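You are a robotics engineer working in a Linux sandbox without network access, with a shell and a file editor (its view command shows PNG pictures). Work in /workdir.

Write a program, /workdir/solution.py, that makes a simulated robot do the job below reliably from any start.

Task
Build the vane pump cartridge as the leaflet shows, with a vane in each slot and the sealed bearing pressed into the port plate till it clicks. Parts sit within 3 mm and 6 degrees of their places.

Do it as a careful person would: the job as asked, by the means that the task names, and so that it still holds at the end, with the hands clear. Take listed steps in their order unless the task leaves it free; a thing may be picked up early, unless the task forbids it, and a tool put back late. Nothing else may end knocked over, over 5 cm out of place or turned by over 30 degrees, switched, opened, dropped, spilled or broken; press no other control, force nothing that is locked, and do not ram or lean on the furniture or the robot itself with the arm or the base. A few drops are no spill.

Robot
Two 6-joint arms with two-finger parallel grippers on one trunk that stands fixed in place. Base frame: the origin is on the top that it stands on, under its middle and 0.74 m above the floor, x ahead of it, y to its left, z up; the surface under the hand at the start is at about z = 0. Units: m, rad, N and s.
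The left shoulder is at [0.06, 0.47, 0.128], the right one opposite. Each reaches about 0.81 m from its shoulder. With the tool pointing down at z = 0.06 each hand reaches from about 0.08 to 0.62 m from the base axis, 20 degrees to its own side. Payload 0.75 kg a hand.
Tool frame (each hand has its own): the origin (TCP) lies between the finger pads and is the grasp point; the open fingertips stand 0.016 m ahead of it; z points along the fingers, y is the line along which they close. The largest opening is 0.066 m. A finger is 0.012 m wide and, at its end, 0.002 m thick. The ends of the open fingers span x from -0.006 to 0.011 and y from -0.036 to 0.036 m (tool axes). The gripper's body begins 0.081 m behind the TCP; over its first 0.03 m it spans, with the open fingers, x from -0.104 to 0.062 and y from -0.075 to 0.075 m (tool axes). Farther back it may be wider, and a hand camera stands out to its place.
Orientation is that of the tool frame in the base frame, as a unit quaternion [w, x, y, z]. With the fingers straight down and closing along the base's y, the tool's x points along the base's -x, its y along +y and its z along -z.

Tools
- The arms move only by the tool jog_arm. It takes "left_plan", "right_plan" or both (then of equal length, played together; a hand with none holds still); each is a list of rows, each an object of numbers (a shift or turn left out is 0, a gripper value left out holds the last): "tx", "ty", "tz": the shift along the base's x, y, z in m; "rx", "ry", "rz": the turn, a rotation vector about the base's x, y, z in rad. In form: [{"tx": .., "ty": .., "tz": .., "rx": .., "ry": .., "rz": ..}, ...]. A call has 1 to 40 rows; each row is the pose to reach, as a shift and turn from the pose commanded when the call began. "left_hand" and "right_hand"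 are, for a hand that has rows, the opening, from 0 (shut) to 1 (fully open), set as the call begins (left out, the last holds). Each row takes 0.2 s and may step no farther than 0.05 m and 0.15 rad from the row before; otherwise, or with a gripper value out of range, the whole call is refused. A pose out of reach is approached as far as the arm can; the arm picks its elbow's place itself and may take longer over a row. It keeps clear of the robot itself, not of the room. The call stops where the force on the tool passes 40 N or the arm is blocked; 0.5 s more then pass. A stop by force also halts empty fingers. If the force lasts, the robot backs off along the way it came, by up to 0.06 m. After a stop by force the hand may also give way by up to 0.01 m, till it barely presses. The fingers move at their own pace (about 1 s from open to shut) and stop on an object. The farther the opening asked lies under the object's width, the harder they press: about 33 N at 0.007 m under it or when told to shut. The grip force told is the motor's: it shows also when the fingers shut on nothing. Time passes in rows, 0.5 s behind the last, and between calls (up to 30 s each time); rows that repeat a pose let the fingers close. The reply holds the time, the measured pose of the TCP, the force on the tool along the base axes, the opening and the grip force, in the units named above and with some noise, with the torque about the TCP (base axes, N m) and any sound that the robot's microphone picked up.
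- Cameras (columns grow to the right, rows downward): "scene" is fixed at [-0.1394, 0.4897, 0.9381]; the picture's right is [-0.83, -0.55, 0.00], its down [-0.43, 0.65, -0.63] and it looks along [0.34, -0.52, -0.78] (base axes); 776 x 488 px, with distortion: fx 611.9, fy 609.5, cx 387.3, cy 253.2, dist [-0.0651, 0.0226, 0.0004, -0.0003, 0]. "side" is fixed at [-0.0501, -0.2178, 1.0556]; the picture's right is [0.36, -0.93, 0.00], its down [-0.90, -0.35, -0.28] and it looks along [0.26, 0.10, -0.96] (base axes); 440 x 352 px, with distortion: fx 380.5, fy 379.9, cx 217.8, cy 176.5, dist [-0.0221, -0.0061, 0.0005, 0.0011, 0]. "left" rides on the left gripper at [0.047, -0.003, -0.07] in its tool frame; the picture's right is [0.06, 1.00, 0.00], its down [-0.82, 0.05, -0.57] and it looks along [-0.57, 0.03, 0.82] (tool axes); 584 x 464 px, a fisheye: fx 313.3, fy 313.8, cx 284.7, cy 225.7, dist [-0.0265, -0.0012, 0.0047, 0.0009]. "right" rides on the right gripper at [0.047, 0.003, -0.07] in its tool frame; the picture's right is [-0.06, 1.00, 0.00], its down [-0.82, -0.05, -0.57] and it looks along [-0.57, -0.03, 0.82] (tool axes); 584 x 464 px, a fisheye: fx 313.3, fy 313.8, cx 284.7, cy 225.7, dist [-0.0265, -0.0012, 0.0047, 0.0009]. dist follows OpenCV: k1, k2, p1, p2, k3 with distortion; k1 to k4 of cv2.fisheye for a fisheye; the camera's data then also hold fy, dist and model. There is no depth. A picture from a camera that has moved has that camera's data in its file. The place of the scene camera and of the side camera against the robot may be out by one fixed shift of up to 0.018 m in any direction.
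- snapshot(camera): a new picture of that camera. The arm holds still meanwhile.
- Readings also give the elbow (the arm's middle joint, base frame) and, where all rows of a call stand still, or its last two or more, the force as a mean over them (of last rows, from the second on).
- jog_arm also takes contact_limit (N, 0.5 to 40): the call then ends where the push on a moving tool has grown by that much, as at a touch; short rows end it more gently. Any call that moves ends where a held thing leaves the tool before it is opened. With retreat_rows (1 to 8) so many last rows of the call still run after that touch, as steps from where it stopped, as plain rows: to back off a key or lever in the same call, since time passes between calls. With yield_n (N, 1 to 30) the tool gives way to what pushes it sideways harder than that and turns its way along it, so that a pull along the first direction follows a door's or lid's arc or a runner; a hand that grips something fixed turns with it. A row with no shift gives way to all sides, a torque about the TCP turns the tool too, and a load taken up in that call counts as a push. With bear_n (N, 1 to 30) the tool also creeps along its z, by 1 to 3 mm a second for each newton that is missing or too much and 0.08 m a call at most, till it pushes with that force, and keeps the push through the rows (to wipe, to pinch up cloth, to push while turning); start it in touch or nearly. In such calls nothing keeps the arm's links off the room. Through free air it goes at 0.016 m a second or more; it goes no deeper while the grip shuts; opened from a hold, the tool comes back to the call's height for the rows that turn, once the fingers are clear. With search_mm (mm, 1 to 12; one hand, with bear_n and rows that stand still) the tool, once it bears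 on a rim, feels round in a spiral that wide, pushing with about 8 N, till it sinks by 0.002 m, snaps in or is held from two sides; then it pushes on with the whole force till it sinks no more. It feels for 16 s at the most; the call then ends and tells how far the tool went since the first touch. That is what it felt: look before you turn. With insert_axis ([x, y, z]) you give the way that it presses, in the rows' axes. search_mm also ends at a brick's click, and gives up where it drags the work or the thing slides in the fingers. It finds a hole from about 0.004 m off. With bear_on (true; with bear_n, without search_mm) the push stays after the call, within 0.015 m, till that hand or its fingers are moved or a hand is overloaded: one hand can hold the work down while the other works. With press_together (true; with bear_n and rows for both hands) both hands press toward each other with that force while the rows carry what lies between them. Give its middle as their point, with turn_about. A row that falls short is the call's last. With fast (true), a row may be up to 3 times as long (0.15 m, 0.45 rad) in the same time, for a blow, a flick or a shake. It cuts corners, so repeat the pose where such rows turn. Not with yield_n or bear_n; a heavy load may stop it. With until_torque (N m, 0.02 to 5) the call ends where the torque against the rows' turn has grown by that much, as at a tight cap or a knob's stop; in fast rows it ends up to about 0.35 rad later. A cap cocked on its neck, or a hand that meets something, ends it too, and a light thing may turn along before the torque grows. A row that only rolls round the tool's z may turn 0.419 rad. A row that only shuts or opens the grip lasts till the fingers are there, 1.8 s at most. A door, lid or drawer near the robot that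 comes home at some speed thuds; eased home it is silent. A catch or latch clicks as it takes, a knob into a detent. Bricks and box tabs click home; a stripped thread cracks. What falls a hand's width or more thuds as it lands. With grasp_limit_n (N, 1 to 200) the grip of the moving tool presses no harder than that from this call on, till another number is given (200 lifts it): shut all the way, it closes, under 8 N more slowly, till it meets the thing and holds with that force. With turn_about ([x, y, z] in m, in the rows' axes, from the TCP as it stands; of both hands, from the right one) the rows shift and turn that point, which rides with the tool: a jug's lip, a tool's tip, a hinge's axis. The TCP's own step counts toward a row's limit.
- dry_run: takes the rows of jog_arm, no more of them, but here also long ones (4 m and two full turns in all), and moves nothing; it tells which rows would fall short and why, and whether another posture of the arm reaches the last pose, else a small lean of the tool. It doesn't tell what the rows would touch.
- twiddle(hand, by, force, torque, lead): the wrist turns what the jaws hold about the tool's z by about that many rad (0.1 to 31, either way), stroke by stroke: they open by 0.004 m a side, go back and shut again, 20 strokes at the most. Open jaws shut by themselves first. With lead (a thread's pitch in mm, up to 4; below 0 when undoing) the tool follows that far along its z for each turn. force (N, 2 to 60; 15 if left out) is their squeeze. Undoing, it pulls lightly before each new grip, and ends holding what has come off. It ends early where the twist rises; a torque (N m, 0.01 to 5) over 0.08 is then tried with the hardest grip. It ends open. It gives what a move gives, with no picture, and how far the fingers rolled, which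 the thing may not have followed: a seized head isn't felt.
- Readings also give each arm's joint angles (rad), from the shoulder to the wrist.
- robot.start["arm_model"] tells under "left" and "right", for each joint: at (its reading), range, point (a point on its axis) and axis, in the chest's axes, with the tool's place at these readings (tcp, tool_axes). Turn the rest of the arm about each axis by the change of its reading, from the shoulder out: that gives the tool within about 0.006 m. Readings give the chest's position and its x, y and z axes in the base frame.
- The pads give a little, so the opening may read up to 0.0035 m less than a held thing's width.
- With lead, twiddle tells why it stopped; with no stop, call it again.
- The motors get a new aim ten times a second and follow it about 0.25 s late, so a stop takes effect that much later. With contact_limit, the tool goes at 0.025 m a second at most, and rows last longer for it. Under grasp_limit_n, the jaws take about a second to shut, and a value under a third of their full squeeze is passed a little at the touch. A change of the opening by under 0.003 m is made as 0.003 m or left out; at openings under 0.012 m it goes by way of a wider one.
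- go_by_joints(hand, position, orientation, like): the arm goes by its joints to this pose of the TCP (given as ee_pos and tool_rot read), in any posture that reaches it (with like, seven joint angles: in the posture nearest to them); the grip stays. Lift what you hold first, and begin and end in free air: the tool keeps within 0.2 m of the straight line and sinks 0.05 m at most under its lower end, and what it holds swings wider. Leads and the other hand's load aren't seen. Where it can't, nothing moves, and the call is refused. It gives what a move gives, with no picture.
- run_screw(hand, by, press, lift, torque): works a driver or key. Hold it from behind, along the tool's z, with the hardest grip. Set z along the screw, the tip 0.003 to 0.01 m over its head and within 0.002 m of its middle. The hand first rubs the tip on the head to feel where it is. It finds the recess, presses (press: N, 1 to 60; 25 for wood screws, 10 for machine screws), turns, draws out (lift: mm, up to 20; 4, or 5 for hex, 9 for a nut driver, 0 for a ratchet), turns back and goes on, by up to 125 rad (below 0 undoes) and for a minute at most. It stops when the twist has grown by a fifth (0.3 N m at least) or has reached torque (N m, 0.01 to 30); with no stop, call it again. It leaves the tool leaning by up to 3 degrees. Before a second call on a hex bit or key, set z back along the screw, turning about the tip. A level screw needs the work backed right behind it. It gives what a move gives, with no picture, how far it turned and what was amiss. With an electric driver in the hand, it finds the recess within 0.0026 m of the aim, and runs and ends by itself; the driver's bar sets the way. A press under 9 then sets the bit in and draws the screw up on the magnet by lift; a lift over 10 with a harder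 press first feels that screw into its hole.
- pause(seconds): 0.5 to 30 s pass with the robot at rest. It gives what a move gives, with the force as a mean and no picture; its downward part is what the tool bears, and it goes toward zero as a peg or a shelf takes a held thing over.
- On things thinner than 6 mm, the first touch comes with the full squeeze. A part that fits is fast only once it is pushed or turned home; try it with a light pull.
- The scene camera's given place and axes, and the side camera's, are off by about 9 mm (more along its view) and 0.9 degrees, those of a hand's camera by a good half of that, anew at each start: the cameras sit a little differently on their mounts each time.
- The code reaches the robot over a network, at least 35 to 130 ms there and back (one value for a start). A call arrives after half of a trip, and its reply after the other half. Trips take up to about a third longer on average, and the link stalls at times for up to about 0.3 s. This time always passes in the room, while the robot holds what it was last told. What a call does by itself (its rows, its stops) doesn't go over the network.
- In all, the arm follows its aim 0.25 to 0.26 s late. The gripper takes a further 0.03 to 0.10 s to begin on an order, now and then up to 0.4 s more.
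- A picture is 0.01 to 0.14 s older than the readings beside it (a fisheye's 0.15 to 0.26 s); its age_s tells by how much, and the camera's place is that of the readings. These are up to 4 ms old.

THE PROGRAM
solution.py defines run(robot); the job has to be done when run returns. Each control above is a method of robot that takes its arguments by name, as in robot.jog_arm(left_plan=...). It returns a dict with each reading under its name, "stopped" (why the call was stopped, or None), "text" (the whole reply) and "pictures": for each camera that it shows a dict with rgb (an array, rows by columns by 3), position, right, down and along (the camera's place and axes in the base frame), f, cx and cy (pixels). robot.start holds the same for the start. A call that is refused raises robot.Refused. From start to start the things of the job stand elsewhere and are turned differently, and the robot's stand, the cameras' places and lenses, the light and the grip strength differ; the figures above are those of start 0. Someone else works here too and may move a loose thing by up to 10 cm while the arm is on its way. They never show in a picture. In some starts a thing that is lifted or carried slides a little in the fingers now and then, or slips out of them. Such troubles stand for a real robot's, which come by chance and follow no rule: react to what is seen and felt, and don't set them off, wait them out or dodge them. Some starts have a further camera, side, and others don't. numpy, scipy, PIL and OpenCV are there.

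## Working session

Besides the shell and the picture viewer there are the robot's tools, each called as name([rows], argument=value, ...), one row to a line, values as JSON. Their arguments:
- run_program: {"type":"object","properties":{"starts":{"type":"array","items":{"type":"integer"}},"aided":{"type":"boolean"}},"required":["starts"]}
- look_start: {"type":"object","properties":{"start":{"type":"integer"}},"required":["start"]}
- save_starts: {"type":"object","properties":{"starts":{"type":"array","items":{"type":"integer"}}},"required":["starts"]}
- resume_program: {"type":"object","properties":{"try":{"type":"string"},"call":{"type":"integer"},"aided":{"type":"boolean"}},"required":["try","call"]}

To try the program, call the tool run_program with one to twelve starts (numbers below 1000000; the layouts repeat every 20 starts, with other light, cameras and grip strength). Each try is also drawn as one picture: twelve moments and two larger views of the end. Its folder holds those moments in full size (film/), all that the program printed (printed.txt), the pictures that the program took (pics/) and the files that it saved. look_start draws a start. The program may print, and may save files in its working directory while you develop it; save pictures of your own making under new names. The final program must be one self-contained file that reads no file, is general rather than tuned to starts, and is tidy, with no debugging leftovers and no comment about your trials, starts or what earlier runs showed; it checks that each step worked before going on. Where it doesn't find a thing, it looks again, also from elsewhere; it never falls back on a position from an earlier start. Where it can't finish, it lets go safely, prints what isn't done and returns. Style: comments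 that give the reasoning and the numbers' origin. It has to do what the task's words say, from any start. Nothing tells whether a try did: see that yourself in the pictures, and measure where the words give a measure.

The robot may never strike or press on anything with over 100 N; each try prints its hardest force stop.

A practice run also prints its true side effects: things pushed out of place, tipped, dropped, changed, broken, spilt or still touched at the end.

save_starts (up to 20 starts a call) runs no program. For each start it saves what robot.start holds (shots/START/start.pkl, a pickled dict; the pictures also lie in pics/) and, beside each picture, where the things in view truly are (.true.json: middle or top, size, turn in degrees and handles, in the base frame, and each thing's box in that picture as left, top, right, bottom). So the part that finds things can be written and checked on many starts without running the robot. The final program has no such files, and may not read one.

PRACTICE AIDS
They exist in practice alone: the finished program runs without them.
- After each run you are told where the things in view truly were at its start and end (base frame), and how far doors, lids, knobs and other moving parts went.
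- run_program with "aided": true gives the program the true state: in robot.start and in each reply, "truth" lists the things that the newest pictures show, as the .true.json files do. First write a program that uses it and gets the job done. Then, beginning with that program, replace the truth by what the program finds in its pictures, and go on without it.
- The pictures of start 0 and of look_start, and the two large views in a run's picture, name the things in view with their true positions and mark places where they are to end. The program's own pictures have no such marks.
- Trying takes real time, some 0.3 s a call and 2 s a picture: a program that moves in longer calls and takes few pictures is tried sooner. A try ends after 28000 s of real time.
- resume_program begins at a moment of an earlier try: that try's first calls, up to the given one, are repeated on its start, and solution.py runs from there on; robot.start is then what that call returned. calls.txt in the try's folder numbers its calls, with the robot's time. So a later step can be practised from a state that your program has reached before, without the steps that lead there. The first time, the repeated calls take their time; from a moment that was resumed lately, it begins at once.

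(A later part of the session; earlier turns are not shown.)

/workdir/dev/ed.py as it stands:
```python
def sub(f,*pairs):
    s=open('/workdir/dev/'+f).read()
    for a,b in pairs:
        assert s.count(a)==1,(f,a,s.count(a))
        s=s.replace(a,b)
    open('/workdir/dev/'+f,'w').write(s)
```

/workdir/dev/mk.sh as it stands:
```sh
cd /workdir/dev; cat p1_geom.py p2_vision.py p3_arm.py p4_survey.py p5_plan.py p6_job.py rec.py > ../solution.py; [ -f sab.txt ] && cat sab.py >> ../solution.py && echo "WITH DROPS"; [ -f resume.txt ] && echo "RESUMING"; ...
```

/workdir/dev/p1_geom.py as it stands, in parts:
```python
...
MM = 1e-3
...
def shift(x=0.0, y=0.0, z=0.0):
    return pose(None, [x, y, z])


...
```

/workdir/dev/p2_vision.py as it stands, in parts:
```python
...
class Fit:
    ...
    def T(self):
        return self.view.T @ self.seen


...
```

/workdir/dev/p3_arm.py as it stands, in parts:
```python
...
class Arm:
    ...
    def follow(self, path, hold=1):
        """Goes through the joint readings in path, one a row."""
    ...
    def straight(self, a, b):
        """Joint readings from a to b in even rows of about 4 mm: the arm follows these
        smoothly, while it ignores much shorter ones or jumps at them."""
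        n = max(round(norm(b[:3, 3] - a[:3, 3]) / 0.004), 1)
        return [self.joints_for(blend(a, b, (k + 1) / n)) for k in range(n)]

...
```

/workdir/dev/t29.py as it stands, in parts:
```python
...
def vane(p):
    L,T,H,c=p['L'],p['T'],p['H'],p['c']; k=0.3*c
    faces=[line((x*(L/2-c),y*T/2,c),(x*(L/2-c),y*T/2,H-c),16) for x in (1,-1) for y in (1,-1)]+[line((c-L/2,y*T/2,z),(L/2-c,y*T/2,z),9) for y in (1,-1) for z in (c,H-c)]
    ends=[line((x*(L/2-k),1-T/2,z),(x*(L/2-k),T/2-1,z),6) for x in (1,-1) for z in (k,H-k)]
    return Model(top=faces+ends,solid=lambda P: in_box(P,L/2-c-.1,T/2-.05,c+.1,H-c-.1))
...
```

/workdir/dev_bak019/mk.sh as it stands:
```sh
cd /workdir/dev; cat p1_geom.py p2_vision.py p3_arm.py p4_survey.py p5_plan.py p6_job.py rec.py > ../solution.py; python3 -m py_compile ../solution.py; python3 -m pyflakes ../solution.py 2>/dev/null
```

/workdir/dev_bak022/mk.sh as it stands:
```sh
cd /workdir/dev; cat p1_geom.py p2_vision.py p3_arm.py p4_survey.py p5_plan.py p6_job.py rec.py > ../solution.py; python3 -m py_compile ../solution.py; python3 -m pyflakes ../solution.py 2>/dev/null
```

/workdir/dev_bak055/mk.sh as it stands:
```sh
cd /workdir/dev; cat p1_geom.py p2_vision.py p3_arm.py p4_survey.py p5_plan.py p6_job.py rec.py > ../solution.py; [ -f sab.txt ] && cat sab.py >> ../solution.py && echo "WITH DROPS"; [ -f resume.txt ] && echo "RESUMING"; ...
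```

```bash
cd /workdir/dev; cat p6_job.py
```

```text
# --------------------------------------------------------------------------------------
# The job
# --------------------------------------------------------------------------------------

ORDER = [RING, ROTOR] + [VANE] * 6 + [PLATE, BEARING]          # as on the leaflet
CARRY = 0.125           # things travel this high: the finished cartridge is 104 mm tall
DETOUR = 3              # the cost (see strain) of setting a part down and taking it afresh
PATIENCE = 20           # steps that one part may take; with nothing amiss it takes two or three
# Where the right hand looks over the bench from: x, y, and its yaw and lean in degrees.
STATIONS = [(0.28, -0.44, 90, 0), (0.28, -0.27, 90, 0), (0.2, -0.16, 15, -20), (0.28, -0.1, 90, 0)]
# The places that it looks at more closely for what those looks have missed.
NOOKS = [(0.42, -0.08), (0.16, -0.1), (0.48, -0.32), (0.24, -0.36), (0.03, -0.24)]
# How it looks at a place: degrees aside of the arm's heading, lean, distance.
ROUND = [(0, 0, 0.25), (50, 0, 0.25), (-50, 0, 0.25)]
ROUND_FIXTURE = [(45, -4, 0.22), (0, 6, 0.2), (-45, -4, 0.22), (0, -29, 0.25)]


class Seat:
    """Where a part goes (mm).

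    height: of its underside over the bench when it is home.  From there: entry, where it
    meets its fit; caught, from where it slides home by itself; release, where it is let go;
    rest, where it then stays; clear, from where on it may swing, 9 mm or more over what is
    there.  push: how far the command goes on past the release, to seat it.  slack: how far it
    may be off when it enters (mm and degrees), well within the chamfers.
    """

    def __init__(self, height, entry, caught, release, rest, clear, push, slack):
        self.height, self.entry, self.caught, self.release, self.rest = height, entry, caught, release, rest
        self.clear, self.push, self.slack = clear, push, np.array(slack)


SEATS = {
    RING: Seat(DECK, PIN_TOP - DECK, 20, 0, 0, 68, 3, (0.7, 0.7, 3, 1.2, 1.2, 0.9)),
    ROTOR: Seat(DECK - STUB, RING_H, 7, 0, 0, 57, 3, (0.8, 0.8, 3, 1.2, 1.2, 2)),
    VANE: Seat(DECK, RING_H, 18, 13, 0, 67, 0, (0.9, 0.7, 2.5, 1.2, 2, 1.5)),
    PLATE: Seat(DECK + RING_H, SHAFT_TOP - ROTOR_FACE, 7, 0, 0, 67, 3, (0.7, 0.7, 3, 1.2, 1.2, 0.9)),
    BEARING: Seat(DECK + RING_H + SEAT_FLOOR, SHAFT_TOP - ROTOR_FACE - SEAT_FLOOR, 9, 4, 1, 53, 0, (0.6, 0.6, 3, 1.2, 1.2, 99)),
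}


def carry_along(things, T):
    """Moves a group of things so that the first one is at T."""
    change = T @ inverse(things[0].T)
    for thing in things:
        thing.T = rigid(change @ thing.T)


class Hold:
    """A part in the fingers.  T is its pose in the tool's frame, as last measured; gripped is
    the one that the next measurement starts from."""

    def __init__(self, arm, grasp, thing):
        self.arm, self.grasp, self.thing = arm, grasp, thing
        self.T = self.gripped = shift(y=-self.off_centre(thing.T)) @ inverse(arm.tool) @ thing.T

    def off_centre(self, place):
        """How far a part at that place is from midway between the fingers, where they bring it."""
        return (inverse(self.arm.tool) @ place @ self.grasp.tool)[1, 3]

    @property
    def place(self):
        return self.arm.tool @ self.T

    def tool_for(self, place):
        return place @ inverse(self.T)

    def check(self):
        if self.arm.opening < self.grasp.width - PAD_GIVE:
            raise Setback(f"the {self.thing.model.name} has slipped out")

    def measure(self, view):
        """Finds the part in the fingers: it may have slid down there, swung about the pads or
        turned about its axis."""
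        self.check()
        model, tool = self.thing.model, self.arm.tool
        expected = tool @ self.gripped
        if len(visible_edges(view, model, expected)[0]) < 25:       # the fingers hide it
            return

        def worth(f):
            """A move has to fit better than none, and can't be one through a finger."""
            return f.score * (abs(self.off_centre(f.T)) < 0.003) - 8 * norm((f.T - expected)[:3, 3])

        spread = (0.7, 0.8, 2.5, 1.5, 2.5, 1.5)
        found = max((fit_best(view, model, [shift(z=-slid * MM) @ expected], spread, reach)
                     for slid, reach in ((0, 5), (0, 24), (5, 10), (10, 10))), key=worth)
        if worth(found) < 0.55:
            swung = [tool @ PADS @ pitch(a * DEG) @ inverse(PADS) @ self.gripped for a in range(-30, 31, 6)]
            wide = fit_best(view, model, swung, (1.5, 1.5, 4, 4, 4, 4), 24)
            log('  wide %.2f %.2f' % (found.score, wide.score))
            found = wide if worth(wide) > worth(found) + 0.1 else found
        turn = further_turn(view, model, found.T) if model.disc and model.period else 0
        if abs(turn) > 1.5 * DEG:
            log('  turn %.0f' % (turn / DEG))
            found = fit(view, model, found.T @ spin(turn), spread, reach=3)
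        log('  held', model.name, 'score %.2f n %d' % (found.score, found.count), untwist(inverse(self.place) @ found.T) / UNITS, 'w %.1f y %.1f' % (view.opening, self.off_centre(found.T) / MM))
        show(view, model, found.T)
        if found.score < 0.3:
            raise Setback(f"the {model.name} has turned in the fingers")
        if found.score > 0.5:
            self.T = rigid(inverse(tool) @ found.T)
            if norm(untwist(inverse(self.gripped) @ self.T) / UNITS) > 5:
                self.gripped = self.T


class Job:
    def __init__(self, robot):
        self.arms = [Arm(robot, side) for side in ("right", "left")]
        self.busy = None                # the arm that is out over the bench
        self.hold = None                # what it holds
        self.things = []                # all whose place is known
        self.stack = []                 # of these, the fixture and what is seated on it
        self.racked = []                # and the rack with the vanes still in it
        self.missing = []               # groups of things that have to be found again
        self.vanes_checked = False

    def thing(self, model):
        return next(t for t in self.things if t.model is model)

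    def others(self, *but):
        return [(t.model, t.T) for t in self.things if t not in but]

    def cloud(self, *but):
        return np.vstack([np.empty((0, 3))] + [apply(T, model.cloud) for model, T in self.others(*but)])

    def spots(self, thing):
        return free_spots(thing.model, [t for t in self.things if t is not thing], self.stack[0].T[:3, 3])

    def lose(self, things):
        self.things = [t for t in self.things if t not in things]
        self.missing.append(things)

    # ---- the arms take turns

    def park(self, arm):
        arm.travel(shift(0.3, arm.shoulder[1], 0.27) @ DOWN, 0.2)

    def use(self, arm):
        if self.busy not in (None, arm):
            self.park(self.busy)
        self.busy = arm

    # ---- looking round

    def tour(self, arm):
        """Takes the open hand from station to station, stopping at each."""
        self.use(arm)
        arm.grip(MAX_OPENING)
        for x, y, yaw, lean in STATIONS:
            arm.travel(shift(x, y * arm.sense, 0.28) @ spin(yaw * arm.sense * DEG) @ pitch(lean * DEG) @ DOWN, 0.2)
            yield

    def circle(self, point, arm=None, sides=ROUND):
        """Views of a point from several sides, by the nearer arm if none is given."""
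        arm = arm or min(self.arms, key=lambda a: norm(a.shoulder - point))
        self.use(arm)
        arm.grip(MAX_OPENING)
        heading, cloud, views = np.arctan2(*(point - arm.shoulder)[1::-1]), self.cloud(), []
        for aside, lean, distance in sides:
            # Leaning further, and from further back, the hand reaches what is far off.
            poses = [arm.facing(point, heading + arm.sense * aside * DEG, (lean - more) * DEG, distance + 0.002 * more)
                     for more in range(0, 50, 5)]
            goal = next((T for T in poses if arm.reaches(T) and T[2, 3] > 0.135 and norm(T[:2, 3] - arm.shoulder[:2]) > 0.15
                         and room_for(T, [MAX_OPENING], cloud) > 20), None)
            if goal is not None:
                arm.travel(goal, CARRY)
                views.append(arm.look())
        return views

    def looks(self, arms):
        """Set after set of views of the bench, for as long as they are asked for."""
        for arm in arms:
            yield [arm.look() for _ in self.tour(arm)]
        for arm, (x, y) in product(arms, NOOKS):
            yield self.circle(np.array([x, y * arm.sense, 0]), arm)

    def survey(self):
        """Calibrates the arms on the fixture and finds all things."""
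        self.things = [Thing(MAST, np.eye(4))] + [Thing(FOOT, shift(*arm.shoulder[:2])) for arm in self.arms]
        self.missing = []
        # The arms may start close together over the middle, so both draw back first.
        for arm in self.arms:
            arm.take_command()
            self.park(arm)
        for arm in self.arms:
            # If what lies behind the fingers is as dark as they are, it is not so everywhere.
            if not (arm.find_mount() or any(arm.find_mount() for _ in self.tour(arm))):
                raise Setback(f"the {arm.side} camera does not show its fingers")
            log('mount', arm.mount[:3, 3] / MM)
        views, sightings = [], {FIXTURE: []}
        for arm in self.arms:
            for own in self.looks([arm]):
                views += own
                merit, fits = search(own, FIXTURE, slack=3)
                if merit > SURE:
                    break
            else:
                raise Unfinished("the fixture is nowhere to be seen")
            # These views are from the postures in which the arm will work.
            close = self.circle(np.r_[fits[0].T[:2, 3], DECK * MM], arm, ROUND_FIXTURE)
            fits += [fit_roughly(view, FIXTURE, [fits[0].T], (), 3) for view in close]
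            fits = [f for f in fits if f.score > 0.6]
            if len(fits) < 3:
                raise Setback(f"the {arm.side} camera has not seen the fixture well enough")
            sightings[FIXTURE] += fits

        def recalibrate():
            places = calibrate(self.arms, sightings)
            for view in {*views, *(f.view for fits in sightings.values() for f in fits)}:
                view.T = view.arm.tool_at(view.q) @ view.arm.mount
            return places

        fixture = Thing(FIXTURE, recalibrate()[FIXTURE])
        self.things += [fixture, Thing(LEAFLET, find_leaflet(views))]
        # The ring's outline also fits the plate, so the plate is taken out of the search first.
        best, unseen = {}, []
        for model in (RACK, BLOCK, PLATE, RING, ROTOR, BEARING):
            merit, fits = search(views, model, self.others())
            if merit > SURE:
                best[model] = fits[0]
                self.things.append(Thing(model, fits[0].T))
                if model not in (ROTOR, BEARING) and fits[0].score > 0.6:
                    sightings[model] = [f for f in fits if f.score > 0.6]
            elif model is not BLOCK:            # which is only in the way
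                # The search for it begins at the faint likeness, or else in the middle of the bench.
                unseen.append(Thing(model, fits[0].T if merit > FAINT else shift(0.3)))
        places = {**{model: levelled(f.T) for model, f in best.items()}, **recalibrate()}
        for thing in self.things:
            thing.T = places.get(thing.model, thing.T)
            log(thing.model.name, untwist(thing.T) / UNITS)
        self.things += unseen
        rack = self.thing(RACK)
        self.racked = [rack] + sorted((Thing(VANE, T) for T in rack_places(rack.T)), key=lambda t: t.T[1, 3])
        self.things += self.racked[1:]
        for thing in unseen:
            self.lose(self.racked if thing is rack else [thing])
        self.stack = [fixture]

    def find(self, group):
        """Looks for a thing where it was last, and then all over the bench."""
        thing = group[0]
        if self.inspect(thing):
            return
        kinds = [model for model in (RACK, *SEATS, *FALLEN) if model.name == thing.model.name]
        last = thing.T
        fell = last[:3, 3] if thing.handled else None
        guesses = {thing.model: [last, shift(z=-last[2, 3]) @ last]}
        if VANE in kinds:
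            guesses[VANE] = guesses.get(VANE, []) + [T for T in rack_places(self.racked[0].T)
                                                     if all(norm(T[:3, 3] - t.T[:3, 3]) > 0.01 for t in self.racked[1:])]

        def likeliest(views):
            return max(((*search(views, model, self.others(), fell=fell, guesses=guesses.get(model, ())), model)
                        for model in kinds), key=lambda found: found[0])

        for views in chain([self.circle(last[:3, 3] * [1, 1, 0])], self.looks(sorted(self.arms, key=lambda a: a is not self.busy))):
            merit, fits, model = likeliest(views)
            if FAINT < merit < 2 * SURE:
                merit, fits, model = likeliest(self.circle(fits[0].T[:3, 3]) + [fits[0].view])
            if merit > SURE:
                break
        else:
            raise Unfinished(f"the {thing.model.name} is nowhere to be seen")
        log('=== found', model.name, model.high, 'merit %.2f' % merit, untwist(fits[0].T) / UNITS)
        for f in fits: show(f.view, model, f.T, self.others())
        thing.model = model
        carry_along(group, min(alike(model, levelled(fits[0].T)), key=lambda T: norm(rotvec(inverse(last) @ T))))
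        self.missing.remove(group)
        self.things += group

    # ---- measuring close up

    def sight(self, view, things, spread, reach, hidden_by=(), least=0.3):
        """Measures where a thing, or a group of them, stands now; False if it isn't there.

        A thing in its place scores 0.35 in the poorest light, the bare bench under 0.1.
        """
        first = things[0]
        model = Group(things) if len(things) > 1 else first.model
        others = [(other, T) for other, T in self.others(*things) if norm(T[:2, 3] - first.T[:2, 3]) < 0.2] + list(hidden_by)
        found = fit_best(view, model, [levelled(first.T)], spread, reach, others)
        log('  sight', first.model.name, len(things), 'score %.2f n %d' % (found.score, found.count), untwist(inverse(first.T) @ found.T) / UNITS, 'tilt %.1f' % (tilt_of(found.T) / DEG))
        show(view, model, found.T, others)
        if found.score < least or found.count < 20:
            return False
        carry_along(things, found.T)
        return True

    def sight_rotor(self, view, hidden_by=(), widest=6):
        """Measures how the seated rotor stands now, which may have turned by widest degrees."""
        turning = self.stack[2:]
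        T, others = levelled(turning[0].T), self.others(turning[0]) + list(hidden_by)
        fits = [fit(view, ROTOR, T @ spin(a * DEG), (0.4, 0.4, 0.2, 0.1, 0.1, 2), others, reach=4)
                for a in sorted(range(-widest, widest + 1, 6), key=abs)]
        # A wider turn has to show on a good part of the rotor.
< truncated lines 299-409 >
..., thing = self.hold, self.hold.thing
        thing.T = hold.place
        if thing.model in FALLEN and tilt_of(thing.T) > 60 * DEG:
            thing.model, upright = FALLEN[thing.model]
            thing.T = thing.T @ inverse(upright)
        hold.arm.grip(hold.grasp.opening)
        self.hold = None
        self.things.append(thing)

    def set_down(self, place, measure=True):
        """Lowers the held part till the bench holds the hand up, and lets go."""
        hold, arm = self.hold, self.hold.arm
        arm.travel(hold.tool_for(shift(z=PICK_RISE * MM) @ place), CARRY + 0.02)
        if measure:
            hold.measure(arm.look())
        arm.land(hold.tool_for(shift(z=12 * MM) @ place), 30)
        arm.sink(24, give=3)
        hold.check()
        self.let_go()
        arm.glide(32, hold=0)

    def put_aside(self):
        """After a setback: stands the part that was in the fingers on the bench, to be taken afresh."""
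        hold, thing = self.hold, self.hold.thing
        self.vanes_checked = False          # if it has fallen, it may have hit the rotor
        try:
            hold.check()
            cloud = self.cloud()
            place = next((T for _, spot in self.spots(thing) for T in turned(spot @ spin(yaw_of(hold.place)), 2 * np.pi, 30)
                          if strain(hold.arm, hold.tool_for(T), hold.grasp, PICK_RISE, cloud) < 6), None)
            if place is None:
                raise Unfinished(f"there is no room for the {thing.model.name}")
            self.set_down(place, measure=False)
        except Setback:
            if hold.arm.opening > 1.5:
                raise
            self.let_go()
        self.lose([thing])

    # ---- fitting

    def insert(self, end):
        """Brings the held part into its seat, steering by one picture of both, and lets go."""
        hold, arm, model = self.hold, self.hold.arm, self.hold.thing.model
        seat = SEATS[model]
        base = self.thing(ROTOR) if model is VANE else self.stack[0]
        home = inverse(base.T) @ shift(z=-seat.release * MM) @ end

        def over(height):
            return hold.tool_for(base.T @ shift(z=height * MM) @ home)

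        def offset(height=0):
            return untwist(inverse(base.T @ shift(z=height * MM) @ home) @ hold.place) / UNITS

        def measure(close):
            view = arm.look()
            # Close over its slot a vane is black on black.
            if close and model is VANE:
                hold.check()
            else:
                hold.measure(view)
            cover = [(model, hold.place)]
            self.sight(view, self.stack, (1, 1, 1, 0.3, 0.3, 0.4) if close else (3, 3, 3, 0.7, 0.7, 1.5), 6 if close else 14, cover, least=0.4)
            if model is VANE:
                self.sight_rotor(view, cover)

        for attempt in range(4):
            first = over(max(seat.clear, CARRY / MM - seat.height))
            if model in (RING, PLATE):
                # These hide much of the fixture, so the first look is from 70 mm aside.
                side = first[:3, 1] * np.sign(first[:3, 1] @ (arm.shoulder - first[:3, 3]))
                first = shift(*0.07 * side) @ first
            arm.travel(first, CARRY + apply(arm.tool, TIP)[2] - hold.place[2, 3])
            measure(close=False)
            for k in range(7):
                height = seat.entry + (4 if k else 13)
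                arm.land(over(height), seat.clear - height)
                measure(close=True)
                off = offset(height)
                log(' seat off', off)
                if k and np.all(abs(off) < (1 + 0.08 * k) * seat.slack):
                    break
            if np.any(abs(off) > 3 * seat.slack):
                raise Setback(f"the {model.name} can't be lined up with its seat")
            arm.sink(offset()[2] - seat.release + seat.push)
            log(' at', offset())
            for _ in range(2):
                if offset()[2] > seat.release + 5:
                    arm.feel()
                    log(' felt', offset())
            hold.check()
            if offset()[2] < seat.caught:
                if model is VANE:
                    self.tuck_in()
                self.let_go()
                self.lose([hold.thing])
                return arm.glide(32, hold=0)
            arm.rise(seat.entry + 8 - offset()[2])
        raise Setback(f"the {model.name} does not go in")

    def tuck_in(self):
        """Slides the held vane in against the end of its slot, where the leaflet shows it."""
        arm = self.hold.arm
        out = (self.hold.place - self.thing(ROTOR).T)[:2, 3]
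        inwards = shift(*out * ((VANE_R - 2) * MM / norm(out) - 1))         # the last 2 mm are the push
        arm.follow(arm.straight(arm.target, inwards @ arm.target))

    def releases(self, model):
        """The poses to which a part of that kind is brought down, one for each empty seat."""
        poses = [shift(z=SEATS[model].release * MM) @ T for T in self.homes(model)]
        if model is not VANE:
            return poses
        # A vane goes in further out, clear of the slot's end and of the ring's wall 30 to 33 mm
        # out.  It leans outwards: falling on its outer corner, it is thrown inwards, not outwards.
        rooms = [bore(yaw_of(inverse(self.stack[0].T) @ T)) - 30 for T in poses]
        return [T @ shift((1.7 + 0.3 * room) * MM) @ pitch((2 + room) * DEG) for T, room in zip(poses, rooms)]

    def take_further(self, thing):
        """Takes a part to its seat or, if no one grasp will do, to a better place on the bench.
        Tells whether there was a way."""
        model, cloud = thing.model, self.cloud(thing)
        if model in FALLEN:
            standing = [T @ FALLEN[model][1] for _, spot in self.spots(thing)[:40:4] for T in turned(spot, 2 * np.pi, 30)]
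            endings = holds(self.arms, RIGHTING[model], standing, PICK_RISE, cloud)
        else:
            endings = holds(self.arms, GRASPS[model], self.releases(model), SEATS[model].clear - SEATS[model].release, cloud)
        # A plate that has fallen on the stack goes to the bench first, for a look at what it covers.
        way = direct = direct_way(model, levelled(thing.T), endings, cloud) if model is not PLATE or self.vanes_checked else None
        if not direct or direct.cost > 2 * DETOUR:
            beginnings = holds(self.arms, GRASPS[model], alike(model, levelled(thing.T))[:2], PICK_RISE, cloud)
            relay = way_to_the_bench(model, beginnings, endings, self.spots(thing), cloud)
            log('  costs', direct and direct.cost, relay and relay.cost)
            if relay and (not direct or relay.cost + DETOUR < direct.cost):
                way = relay
        if way:
            log('===', 'direct' if way is direct else 'relay', model.name, model.high, way.arm.side, 'lean %.0f cost %.1f' % (np.arcsin(way.grasp.tool[2, 0]) / DEG, way.cost), way.end[:2, 3])
            self.pick(thing, way)
            way.arm.intent = way.end @ way.grasp.tool
            if way is direct and model in SEATS:
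                self.insert(way.end)
            else:
                self.set_down(way.end)
                if thing.model is not model:        # it was stood up, and may not have stayed so
                    self.lose([thing])
        return bool(way)

    def reach_for(self, thing, grasps, above):
        """Brings the open fingers to that height (mm) over a grasp of a seated part."""
        ways = holds(self.arms, grasps, [thing.T], 35, self.cloud(thing))
        if not ways:
            raise Unfinished(f"no hand reaches the {thing.model.name}")
        _, arm, grasp, _ = ways[0]
        self.use(arm)
        arm.intent = thing.T @ grasp.tool
        arm.grip(grasp.opening)
        arm.travel(shift(z=0.035) @ arm.intent, CARRY)
        for k in range(7):
            self.sight(arm.look(), self.stack, (2, 2, 2, 0.5, 0.5, 1), 10, least=0.4)
            off = untwist(inverse(shift(z=above * MM) @ thing.T @ grasp.tool) @ arm.tool) / UNITS
            log(' reach off', off)
            if k > 1 and np.all(abs(off[:2]) < (1 + 0.1 * k) * np.array([1.0, 0.7])):
                break
            height = above if k else 13
            arm.land(shift(z=height * MM) @ thing.T @ grasp.tool, 35 - height)
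        return arm, grasp

    @property
    def rotor_turn(self):
        """How far the rotor has turned from where the leaflet shows it."""
        return wrap(yaw_of(inverse(self.homes(ROTOR)[0]) @ self.thing(ROTOR).T), ROTOR.period)

    def turn_rotor(self):
        """Turns the rotor by its shaft to where the leaflet shows it."""
        log('=== square %.1f' % (self.rotor_turn / DEG))
        rotor = self.thing(ROTOR)
        arm, grasp = self.reach_for(rotor, [g for g in GRASPS[ROTOR] if g.cost == 0], 0)
        arm.grip(0, rows=7)
        if abs(arm.opening - grasp.width) > PAD_GIVE:
            arm.grip(grasp.opening)
            raise Setback("the fingers have missed the shaft")
        angle, axis, tool = -self.rotor_turn, levelled(rotor.T), arm.target
        # The rotor trails the hand by 2 degrees.
        path = [axis @ spin(a) @ inverse(axis) @ tool for a in np.linspace(0, angle + np.sign(angle) * 2 * DEG, 3)]
        carry_along(self.stack[2:], axis @ spin(angle))
        self.lose([self.stack.pop()])               # so that it is all looked at again
        self.vanes_checked = False
        try:
            arm.follow([arm.joints_for(T) for T in path], hold=2)
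            log(' turned', arm.opening, untwist(inverse(arm.target) @ arm.tool) / UNITS, arm.reply[arm.side + '_force'])
        finally:
            arm.grip(grasp.opening)
        arm.glide(32, hold=0)

    def draw_in(self, vane):
        """Draws a seated vane inwards with the slanting end of the shut fingers."""
        arm, grasp = self.reach_for(vane, STROKES, 4)
        log('=== stroke', arm.side, 'lean %.0f' % (np.arcsin(grasp.tool[2, 0]) / DEG))
        arm.sink(11, give=2)
        log(' pressed', (inverse(vane.T) @ arm.tool @ inverse(grasp.tool))[:3, 3] / MM, arm.reply[arm.side + '_force'])
        # The rotor's rim is 4 mm away, and as much again goes into the arm's give.
        arm.follow(arm.straight(arm.target, shift(*-8 * MM * vane.T[:3, 0]) @ arm.target))
        log(' drawn', (inverse(vane.T) @ arm.tool @ inverse(grasp.tool))[:3, 3] / MM, arm.reply[arm.side + '_force'])
        arm.rise(32)

    def check_vanes(self):
        """A vane may slip outwards as it drops home.  The ring's wall keeps four of them within
        the task's 3 mm, but not the two on the long axis of its bore."""
        for vane in [t for t in self.stack[3:] if bore(yaw_of(inverse(self.stack[0].T) @ t.T)) > 31]:
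            for strokes in range(4):
                if strokes:
                    self.draw_in(vane)
                view = self.look_down(vane.T @ shift(8 * MM))
                self.sight_rotor(view, widest=24)
                if not sticks_out(view, vane.T):
                    break
            else:
                print("After three strokes, a vane still looks to be over 1.5 mm outside its place.")
        self.vanes_checked = True

    def press_bearing(self):
        """Pushes the bearing down with the fingertips, harder and harder till it clicks."""
        bearing = self.thing(BEARING)
        arm, grasp = self.reach_for(bearing, PRESSES, 4)
        # Each step adds about 4 N; the robot's own stop at 40 N ends the pressing at the latest.
        for _ in range(14):
            arm.glide(-4)
            log(' press', untwist(inverse(bearing.T @ grasp.tool) @ arm.tool) / UNITS, arm.reply[arm.side + '_force'])
            if self.clicked:
                return arm.rise(35)
        raise Setback("the bearing has not clicked")

    # ---- step by step

    @property
    def due(self):
        """The kind of part that goes on next; None when all are on."""
        return (ORDER + [None])[len(self.stack) - 1]

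    @property
    def about_to_cover(self):
        """Whether the plate goes on next, and lies clear of the rotor and the vanes."""
        return self.due is PLATE and norm((self.thing(PLATE).T - self.stack[0].T)[:2, 3]) > 0.075

    @property
    def clicked(self):
        return self.due is None and any(sound in arm.heard for arm in self.arms for sound in ("snap", "click"))

    def step(self):
        """Does the next thing that the state of the job calls for."""
        if not self.stack:
            self.survey()
        elif self.hold:
            self.put_aside()
        elif self.missing:
            self.find(self.missing[0])
        elif self.about_to_cover and abs(self.rotor_turn) > 2.5 * DEG:          # well within the task's 6
            self.turn_rotor()
        elif self.about_to_cover and not self.vanes_checked:
            self.check_vanes()
        elif self.due:
            for arm in self.arms:
                arm.heard = ""
            loose = [t for t in self.things if t.model.name == self.due.name and t not in self.stack]
            if not any(self.take_further(t) for t in sorted(loose, key=lambda t: t in self.racked)):
                raise Unfinished(f"no hand can bring the {self.due.name} to its seat")
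        else:
            self.press_bearing()

    def back_off(self):
        """Takes the hand, and what it holds, straight up from where a step has failed."""
        if self.busy:
            self.busy.snags.append(self.busy.intent)
            lowest = min(apply(self.busy.tool, TIP)[2], self.hold.place[2, 3] if self.hold else 1)
            self.busy.rise(np.clip((CARRY - lowest) / MM, 8, 60))

    def build(self):
        steps, failed = Counter(), False
        while not (self.stack and self.clicked):
            steps[len(self.stack)] += 1
            if steps[len(self.stack)] > PATIENCE:
                raise Unfinished("too many setbacks")
            try:
                if failed:
                    self.back_off()
                failed = False
                self.step()
            except (Setback, np.linalg.LinAlgError) as setback:         # the latter from a fit on too few edges
                print("Setback:", setback)
                log('=== SETBACK', setback)
                failed = True

    def stand_clear(self):
        """Stands what is still held on the bench, and parks the arm."""
        for _ in range(3):
            try:
                self.back_off()
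                if self.hold:
                    self.put_aside()
                return self.use(None)
            except (Setback, Unfinished) as trouble:
                print("While standing clear:", trouble)


def run(robot):
    job = Job(robot)
    try:
        job.build()
        print("Done: all parts are seen in their seats, and the bearing has clicked home.")
    except Unfinished as reason:
        unfitted = Counter(model.name for model in ORDER[max(len(job.stack) - 1, 0):])
        print(f"Not done, as {reason}.  Not fitted: {dict(unfitted)}.  The bearing is not pressed home.")
    job.stand_clear()
```

```bash
cd /workdir/dev; sed -n 298,410p p6_job.py; cat x6.py; cat resume.txt; ls ../runs | tail -20
```

```text
        # A wider turn has to show on a good part of the rotor.
        found = max(fits, key=lambda f: f.score - (0.05 + 15 / (f.count + 1)) * (f is not fits[0]))
        log('  rotor', ['%.2f' % f.score for f in fits], 'n %d' % found.count, untwist(inverse(turning[0].T) @ found.T) / UNITS)
        show(view, ROTOR, found.T, others)
        if found.score > 0.45 and found.count >= 20:
            carry_along(turning, found.T)

    def homes(self, model):
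        """The poses in which a part of that kind sits in a seat that is still empty."""
        if model is VANE:
            slots = [T @ shift(VANE_R * MM, 0, STUB * MM) for T in alike(ROTOR, self.thing(ROTOR).T)]
            return [T for T in slots if all(norm(T[:3, 3] - t.T[:3, 3]) > 0.01 for t in self.stack if t.model is VANE)]
        # On the leaflet the rotor's slots stand at 30 degrees to the line of the pins.
        return [self.stack[0].T @ shift(z=SEATS[model].height * MM) @ spin(30 * DEG if model is ROTOR else 0)]

    def look_down(self, place, hidden_by=(), lit=(0, 0)):
        """A view of the stack from straight over that place.  The metal mirrors the black hand,
        which therefore keeps off the side that is to be lit."""
        arm, top, cloud = self.busy, np.r_[place[:2, 3], (DECK + RING_H) * MM], self.cloud()
        poses = [arm.facing(top, yaw * DEG, lean * DEG, 0.16, lean * DEG) for yaw in range(0, 360, 15) for lean in (15, 25, 35)]
        poses = [T for T in poses if arm.reaches(T) and room_for(T, [MAX_OPENING], cloud) > 15]
        if not poses:
            self.use(next(other for other in self.arms if other is not arm))
            raise Setback("the hand can't look down on the fixture")
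        arm.travel(min(poses, key=lambda T: (T[:2, 0] @ lit < -0.45, norm(arm.joints_for(T) - arm.q))), CARRY)
        arm.grip(MAX_OPENING)
        view = arm.look()
        if not self.sight(view, self.stack, (3, 3, 3, 0.7, 0.7, 1.5), 14, hidden_by):
            raise Setback("the fixture is not to be seen")
        return view

    def inspect(self, thing):
        """If the part that is due was last seen over a seat, looks down on it; if it sits there,
        it joins the stack."""
        model = thing.model

        def home():
            return min(self.homes(model), key=lambda T: norm(T[:2, 3] - thing.T[:2, 3]))

        if model is not self.due or norm(home()[:2, 3] - thing.T[:2, 3]) > 0.015:
            return False
        view = self.look_down(self.stack[0].T, [(model, home())], lit=home()[:2, 0] * (model is VANE))
        if model is VANE:
            self.sight_rotor(view, widest=24)
            seen = Thing(model, home())
            seated = slot_is_filled(view, seen.T) and faces_are_clear(view, self.stack[0].T, self.thing(ROTOR).T)
        else:
            seen = Thing(model, home() @ shift(z=SEATS[model].rest * MM))
            # From above, chamfers make a part look up to 3 mm lower than it is.
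            seated = (self.sight(view, [seen], (1, 1, 4, 1.5, 1.5, 3), 5, least=0.45) and colour_match(view, model, seen.T) == 1
                      and np.all(abs(untwist(shift(z=2 * MM) @ inverse(home()) @ seen.T) / UNITS)
                                 < (3, 3, 4.6, 4, 4, 8 if model.period else 180)))
        log(' seated', seated, untwist(inverse(home()) @ seen.T) / UNITS)
        if seated:
            thing.T = home() @ shift(z=SEATS[model].rest * MM) @ spin(yaw_of(inverse(home()) @ seen.T) * (model is ROTOR))
            self.missing.remove([thing])
            self.things.append(thing)
            self.stack.append(thing)
        return seated

    # ---- picking up and setting down

    def pick(self, thing, way):
        """Looks at the part on the way down, lands round it till the fingers stand right to about
        a millimetre, lifts it, and measures how it is held."""
        arm, grasp = way.arm, way.grasp
        self.use(arm)
        thing.T, arm.intent = way.start, way.start @ grasp.tool
        group = self.racked if thing in self.racked else [thing]

        def sight(spread, reach):
            if not self.sight(arm.look(), group, spread, reach):
                self.lose(group)
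                raise Setback(f"the {group[0].model.name} is not where it was")

        arm.grip(grasp.opening)
        tool = thing.T @ grasp.tool
        back = max(CARRY + 0.01 - apply(tool, TIP)[2], 0.05) / tool[2, 2]
        arm.travel(arm.pulled_in(tool @ shift(z=back)), CARRY)
        sight((6, 6, 4, 1, 1, 3), 25)
        # A fallen vane is too small to tell its height by, so the fingertips feel for the bench.
        short = 4 if thing.model is FLAT_VANE else 0
        for k in range(7):
            above = short if k else 22
            arm.land(shift(z=above * MM) @ levelled(thing.T) @ grasp.tool, PICK_RISE - above if k < 2 else 30)
            sight((2, 2, 2, 1, 1, 2), 10)
            off = untwist(inverse(shift(z=above * MM) @ levelled(thing.T) @ grasp.tool) @ arm.tool) / UNITS
            log(' pick off', off)
            if k and np.all(abs(off) < (1 + 0.1 * k) * np.array([1.2, 0.8, 1.6, 2, 2, 2])):
                break
        if short:
            arm.sink(3 * short, give=2)
            thing.T = shift(z=(arm.tool[2, 3] - (thing.T @ grasp.tool)[2, 3])) @ thing.T
        arm.grip(0, rows=7)
        thing.handled = True
        log(' closed', arm.opening, arm.reply[arm.side + '_grip_force'], arm.reply[arm.side + '_force'])
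        if thing in self.racked:
            self.racked.remove(thing)
        if abs(arm.opening - grasp.width) > PAD_GIVE:
            arm.grip(grasp.opening)
            self.lose([thing])
            raise Setback(f"the fingers have missed the {thing.model.name}")
        self.things.remove(thing)
        self.hold = Hold(arm, grasp, thing)
        arm.glide(24, hold=0)
        arm.move(arm.raised(arm.target, 0.03), step=0.015)
        log(' lifted', arm.opening, arm.reply[arm.side + '_force'])
        self.hold.measure(arm.look())

    def let_go(self):
        """Opens the fingers; the part is taken to stay where they held it."""
        hold, thing = self.hold, self.hold.thing
        thing.T = hold.place

# ---- EXPERIMENT: stroke a vane inwards
def _radius(view, T):
    return next((round(VANE_R + d, 1) for d in np.arange(-2, 6, .1) if view.greyness(T, [(7 + d, y, 23) for y in (-.8, 0, .8)]) < .5), 99)
def check_vanes(self):
    for vane in self.stack[3:]:
        if bore(yaw_of(inverse(self.stack[0].T) @ vane.T)) > 31:
            for k in range(3):
                view = self.look_down(vane.T @ shift(8 * MM))
                self.sight_rotor(view, widest=24)
                r = _radius(view, vane.T); log('=== radius', r, 'turn %.1f' % (self.rotor_turn / DEG))
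                if r < 21 or k == 2: break
                self.draw_in(vane)
    raise Unfinished('experiment over')
Job.check_vanes = check_vanes
/workdir/runs/057_start1005/state_274.pkl
060_start1006
060_start1007
060_start1008
060_start1009
060_start1010
060_start1011
061_start1012
061_start1013
061_start1014
061_start1015
061_start1016
061_start1017
062_start1018
062_start1019
062_start1022
062_start1028
062_start1033
062_start1035
063_start1022
064_start1005
```

```bash
cd /workdir/dev; cat ../runs/063_start1022/printed.txt | grep -E "radius|pressed|drawn|stroke"; cat ../runs/064_start1005/printed.txt | grep -E "radius|pressed|drawn|stroke"; grep -n "STROKES" -B8 -A8 p5_plan.py | head -80; ls ../runs/054_start202/*.pkl | head -3
```

```text
Not done, as experiment over.  Not fitted: {'port plate': 1, 'bearing': 1}.  The bearing is not pressed home.
Not done, as experiment over.  Not fitted: {'port plate': 1, 'bearing': 1}.  The bearing is not pressed home.
81-
82-
83-GRASPS = all_grasps()
84-# To stand a part up, the hand takes it leaning back by 38 degrees, and sets it down leaning
85-# forward by 52: so the body first, and then the camera, stay 12 mm off the bench.
86-RIGHTING = {model: [fallen_grasp(model, 38, 0, x=7)] for model in FALLEN}
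87-# The shut fingers lean outwards, so that the lower corner of their tips dips into the gap beyond a
88-# seated vane, 1 mm from the ring's wall.
89:STROKES = [Grasp((10, 0), VANE_H, 0, 0, 180, lean, ((lean + 30) / 15) ** 2) for lean in range(-35, -14, 5)]
90-# The fingertips, 22 mm apart, stand on the bearing's outer race, on either side of the shaft.
91-PRESSES = [Grasp((0, 0), BEARING_H, 22, 0, yaw, lean, (lean / 6) ** 2) for yaw in range(0, 360, 15) for lean in (-15, -8, 0, 8)]
92-
93-
94-def room_for(tool, openings, cloud):
95-    """How far (mm) the hand is from the nearest point of the cloud."""
96-    near = apply(inverse(tool), cloud[np.linalg.norm(cloud - tool[:3, 3], axis=1) < 0.25])
97-    return min(hand_clearance(near, opening) for opening in openings)
../runs/054_start202/poses.pkl
../runs/054_start202/rec.pkl
../runs/054_start202/shown.pkl
```

```bash
cd /workdir/dev; PYTHONPATH=. python3 - <<'E'
from ed import sub
sub('p6_job.py',("""        # The rotor's rim is 4 mm away, and as much again goes into the arm's give.
        arm.follow(arm.straight(arm.target, shift(*-8 * MM * vane.T[:3, 0]) @ arm.target))""",
"""        # The tips meet the rotor's rim after 2.5 mm; the rest goes into the arm's give.
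        arm.follow(arm.straight(arm.target, shift(*-6 * MM * vane.T[:3, 0]) @ arm.target))"""))
E
ls ../runs/054_start202/ | head -30; ls ../runs/054_start202/state_4* ; cat lg.sh; cat rec.py | head -70
```

```text
calls.txt
film
film.png
log.txt
pics
poses.pkl
printed.txt
rec.pkl
shown.pkl
solution.py
state_112.pkl
state_115.pkl
state_137.pkl
state_140.pkl
state_163.pkl
state_166.pkl
state_193.pkl
state_196.pkl
state_216.pkl
state_242.pkl
state_245.pkl
state_266.pkl
state_293.pkl
state_296.pkl
state_317.pkl
state_346.pkl
state_349.pkl
state_370.pkl
state_397.pkl
state_400.pkl
../runs/054_start202/state_400.pkl
../runs/054_start202/state_417.pkl
../runs/054_start202/state_420.pkl
../runs/054_start202/state_426.pkl
../runs/054_start202/state_43.pkl
../runs/054_start202/state_441.pkl
../runs/054_start202/state_444.pkl
../runs/054_start202/state_450.pkl
../runs/054_start202/state_469.pkl
../runs/054_start202/state_486.pkl
awk -F'[][]' -v a=$2 -v b=$3 '$2>=a && $2<=b' /workdir/runs/$1*/log.txt | grep -v "stops so far" | cut -c1-150


# ---- DEV ONLY: recorder
import pickle as _pickle, time as _time, builtins as _b
np.set_printoptions(suppress=True, precision=2, linewidth=170)
_LOG = open('log.txt', 'w')
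def log(*a):
    _b.print('[%d]' % len(_REC.calls), *a, file=_LOG, flush=True)
_SHOWN = []; _POSES = []
def _name(m):
    if isinstance(m, Group): return [(_name(k), T) for k, T in m.members]
    return next((k for k, v in _MODELS.items() if v is m), '?')
def show(view, model, T, others=()):
    n = getattr(view, 'call', len(_REC.calls))
    _SHOWN.append((n, view.arm.side, visible_edges(view, model, T, others)[1].astype(np.float32)))
    _POSES.append(dict(call=n, side=view.arm.side, cam=view.T, mount=view.arm.mount, errors=view.arm.errors, q=view.q, opening=view.opening,
                       model=_name(model), T=T, others=[(_name(m), W) for m, W in others]))
def _strip(r):
    r = dict(r)
    if 'pictures' in r:
        r['pictures'] = {c: {k: v for k, v in p.items() if k != 'rgb'} for c, p in r['pictures'].items()}
    return r
class _Recorder:
    def __init__(self, robot):
        self._r = robot; self.start = robot.start; self.Refused = robot.Refused; self.calls = []
    def __getattr__(self, name):
        def call(**kw):
            try:
                r = getattr(self._r, name)(**kw)
            except self.Refused as e:
                self.calls.append((name, kw, str(e))); log('REFUSED', name, e); raise
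            self.calls.append((name, kw, _strip(r)))
            odd = [k for k in r if not k.startswith(('left_', 'right_', 'chest')) and 'joints allow' not in k and k not in ('clock', 'stopped', 'text', 'pictures', 'truth', 'stops so far')]
            if name != 'snapshot' and (r.get('stopped') or odd): log('NOTE', name, r.get('stopped'), [(k, r[k]) for k in odd])
            return r
        return call
_look = Arm.look
def _looked(self):
    v = _look(self); v.call = len(_REC.calls); return v
Arm.look = _looked
_run = run
def run(robot):
    global _REC
    _REC = _Recorder(robot)
    t = _time.process_time()
    try:
        _run(_REC)
    finally:
        log('cpu', _time.process_time() - t)
        _pickle.dump((_strip(robot.start), _REC.calls), open('rec.pkl', 'wb')); _pickle.dump(_SHOWN, open('shown.pkl', 'wb')); _pickle.dump(_POSES, open('poses.pkl', 'wb'))

# ---- DEV ONLY: states for resume_program
import os as _os
_MODELS = {k: v for k, v in globals().items() if isinstance(v, Model)}
def _save(job):
    if job.hold or not job.stack: return
    names = {id(v): k for k, v in _MODELS.items()}
    pack = lambda o: (('thing', id(o)) if isinstance(o, Thing) else ('arm', o.side) if isinstance(o, Arm) else [pack(x) for x in o] if isinstance(o, list) else o)
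    things = {id(t): {**vars(t), 'model': names[id(t.model)]} for t in job.things + sum(job.missing, [])}
    _pickle.dump(dict(things=things, job={k: pack(v) for k, v in vars(job).items() if k not in ('robot', 'arms')},
                      arms={a.side: {k: v for k, v in vars(a).items() if k not in ('robot', 'reply')} for a in job.arms},
                      replies={a.side: _strip(a.reply) for a in job.arms}), open('state_%d.pkl' % (len(_REC.calls) + _BASE), 'wb'))
def _load(job, f):
    d = _pickle.load(open(f, 'rb')); things = {}
    for k, v in d['things'].items():
        things[k] = Thing(_MODELS[v['model']], v['T']); things[k].handled = v.get('handled', False)
    arms = {a.side: a for a in job.arms}
    unpack = lambda o: ([unpack(x) for x in o] if isinstance(o, list) else things[o[1]] if isinstance(o, tuple) and o[0] == 'thing' else arms[o[1]] if isinstance(o, tuple) and o[0] == 'arm' else o)
    vars(job).update({k: unpack(v) for k, v in d['job'].items()})
    for s, a in arms.items(): vars(a).update(d['arms'][s]); a.reply = d['replies'][s]
```

```bash
cd /workdir/dev; echo /workdir/runs/052_start210/state_329.pkl > resume.txt; ls $(cat resume.txt); sh mk.sh; cat x6.py >> ../solution.py
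```

```text
/workdir/runs/052_start210/state_329.pkl
RESUMING
```

resume_program(try="052_start210", call=329)

```text
start 210: the program ran to its end; ended at 808 s after 27 calls; force stops 0; side effects: none; picture: runs/065_start210/film.png
truly, at the start (base frame, m): cam ring middle [0.388, 0.205, 0.012], turned 62.0 degrees; slotted rotor middle [0.157, 0.076, 0.036], turned -25.0 degrees; carbon vane middle [0.236, -0.087, 0.016], turned -11.0 degrees; carbon vane middle [0.231, -0.118, 0.016], turned -11.0 degrees; carbon vane middle [0.225, -0.15, 0.016], turned -11.0 degrees; carbon vane middle [0.219, -0.181, 0.016], turned -11.0 degrees; carbon vane middle [0.213, -0.212, 0.016], turned -11.0 degrees; carbon vane middle [0.207, -0.244, 0.016], turned -11.0 degrees; port plate middle [0.107, -0.105, 0.01], turned -131.0 degrees; sealed bearing middle [0.273, -0.357, 0.005], turned 76.0 degrees; vane rack middle [0.222, -0.165, 0.006], turned -101.0 degrees; leaflet middle [0.649, -0.042, 0.133], turned -85.0 degrees; rotor block middle [0.32, 0.335, 0.008], turned -90.0 degrees
truly, at the end (base frame, m): cam ring middle [0.285, 0.05, 0.058], turned 90.0 degrees; slotted rotor middle [0.285, 0.05, 0.068], turned 151.0 degrees; carbon vane middle [0.303, 0.061, 0.058], turned -150.0 degrees; carbon vane middle [0.302, 0.041, 0.058], turned 151.0 degrees; carbon vane middle [0.268, 0.06, 0.058], turned -29.0 degrees; carbon vane middle [0.285, 0.07, 0.058], turned -89.0 degrees; carbon vane middle [0.267, 0.039, 0.058], turned 31.0 degrees; carbon vane middle [0.285, 0.031, 0.058], turned 91.0 degrees; port plate middle [0.107, -0.105, 0.01], turned -131.0 degrees; sealed bearing middle [0.273, -0.357, 0.005], turned 76.0 degrees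; rotor block middle [0.32, 0.335, 0.008], turned -90.0 degrees; vane rack middle [0.219, -0.168, 0.006], turned -101.0 degrees
Not done, as experiment over.  Not fitted: {'port plate': 1, 'bearing': 1}.  The bearing is not pressed home.
```

```bash
cd /workdir/dev; grep -E "radius|pressed|drawn|stroke" ../runs/065_start210/log.txt;  grep -E "radius|pressed|drawn|stroke" ../runs/064*/log.txt ../runs/063*/log.txt; echo /workdir/runs/062_start1022/state_396.pkl > resume.txt; ls $(cat resume.txt); sh mk.sh; cat x6.py >> ../solution.py
```

```text
[3] === radius 23.0 turn 0.4
[14] === stroke right lean -30
[16]  pressed [-1.25  0.13 -0.77] [1.4, 2.7, 6.0]
[17]  drawn [-3.92  1.94 -1.24] [-4.3, -11.3, 3.2]
[21] === radius 19.3 turn 1.1
[24] === radius 19.6 turn 1.4
../runs/064_start1005/log.txt:[3] === radius 22.4 turn -1.4
../runs/064_start1005/log.txt:[13] === stroke left lean -35
../runs/064_start1005/log.txt:[15]  pressed [-1.87  0.   -0.17] [-0.3, -1.3, 5.7]
../runs/064_start1005/log.txt:[16]  drawn [-3.35 -0.66 -1.  ] [-7.8, 25.8, 7.7]
../runs/064_start1005/log.txt:[20] === radius 19.2 turn -2.0
../runs/064_start1005/log.txt:[23] === radius 21.3 turn -1.8
../runs/064_start1005/log.txt:[34] === stroke right lean -30
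../runs/064_start1005/log.txt:[36]  pressed [-1.46  0.24 -1.28] [1.1, 0.3, 8.0]
../runs/064_start1005/log.txt:[37]  drawn [-3.98  1.07 -1.09] [-4.9, -17.0, 10.8]
../runs/064_start1005/log.txt:[41] === radius 19.4 turn -1.2
../runs/063_start1022/log.txt:[3] === radius 19.5 turn 0.4
../runs/063_start1022/log.txt:[6] === radius 23.3 turn -0.0
../runs/063_start1022/log.txt:[14] === stroke left lean -30
../runs/063_start1022/log.txt:[16]  pressed [-2.92 -0.85 -0.32] [1.1, -0.8, 10.4]
../runs/063_start1022/log.txt:[17]  drawn [-5.3  -2.15 -0.75] [-10.4, 20.9, 11.2]
../runs/063_start1022/log.txt:[21] === radius 19.1 turn -2.0
/workdir/runs/062_start1022/state_396.pkl
RESUMING
```

resume_program(try="062_start1022", call=396)

```text
start 1022: the program ran to its end; ended at 1056 s after 23 calls; force stops 0; side effects: none; picture: runs/066_start1022/film.png
truly, at the start (base frame, m): cam ring middle [0.446, 0.18, 0.012], turned 104.0 degrees; slotted rotor middle [0.348, 0.325, 0.033], turned 54.0 degrees; carbon vane middle [0.242, -0.094, 0.016], turned 8.0 degrees; carbon vane middle [0.246, -0.126, 0.016], turned 8.0 degrees; carbon vane middle [0.25, -0.158, 0.016], turned 8.0 degrees; carbon vane middle [0.255, -0.189, 0.016], turned 8.0 degrees; carbon vane middle [0.259, -0.221, 0.016], turned 8.0 degrees; carbon vane middle [0.263, -0.253, 0.016], turned 8.0 degrees; port plate middle [0.262, 0.212, 0.01], turned 97.0 degrees; sealed bearing middle [0.141, 0.066, 0.005], turned -15.0 degrees; vane rack middle [0.253, -0.173, 0.006], turned -82.0 degrees; rotor block middle [0.271, 0.324, 0.008], turned -93.0 degrees; leaflet middle [0.627, 0.139, 0.133], turned -92.0 degrees
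truly, at the end (base frame, m): cam ring middle [0.285, 0.05, 0.058], turned 90.0 degrees; slotted rotor middle [0.285, 0.05, 0.068], turned 89.0 degrees; carbon vane middle [0.302, 0.059, 0.058], turned 29.0 degrees; carbon vane middle [0.302, 0.04, 0.058], turned 149.0 degrees; carbon vane middle [0.266, 0.061, 0.058], turned 149.0 degrees; carbon vane middle [0.285, 0.069, 0.058], turned -91.0 degrees; carbon vane middle [0.266, 0.039, 0.058], turned 29.0 degrees; carbon vane middle [0.285, 0.03, 0.058], turned 89.0 degrees; port plate middle [0.262, 0.212, 0.01], turned 97.0 degrees; sealed bearing middle [0.141, 0.066, 0.005], turned -15.0 degrees; rotor block middle [0.271, 0.324, 0.008], turned -93.0 degrees; vane rack middle [0.253, -0.177, 0.006], turned -82.0 degrees
Not done, as experiment over.  Not fitted: {'port plate': 1, 'bearing': 1}.  The bearing is not pressed home.
```

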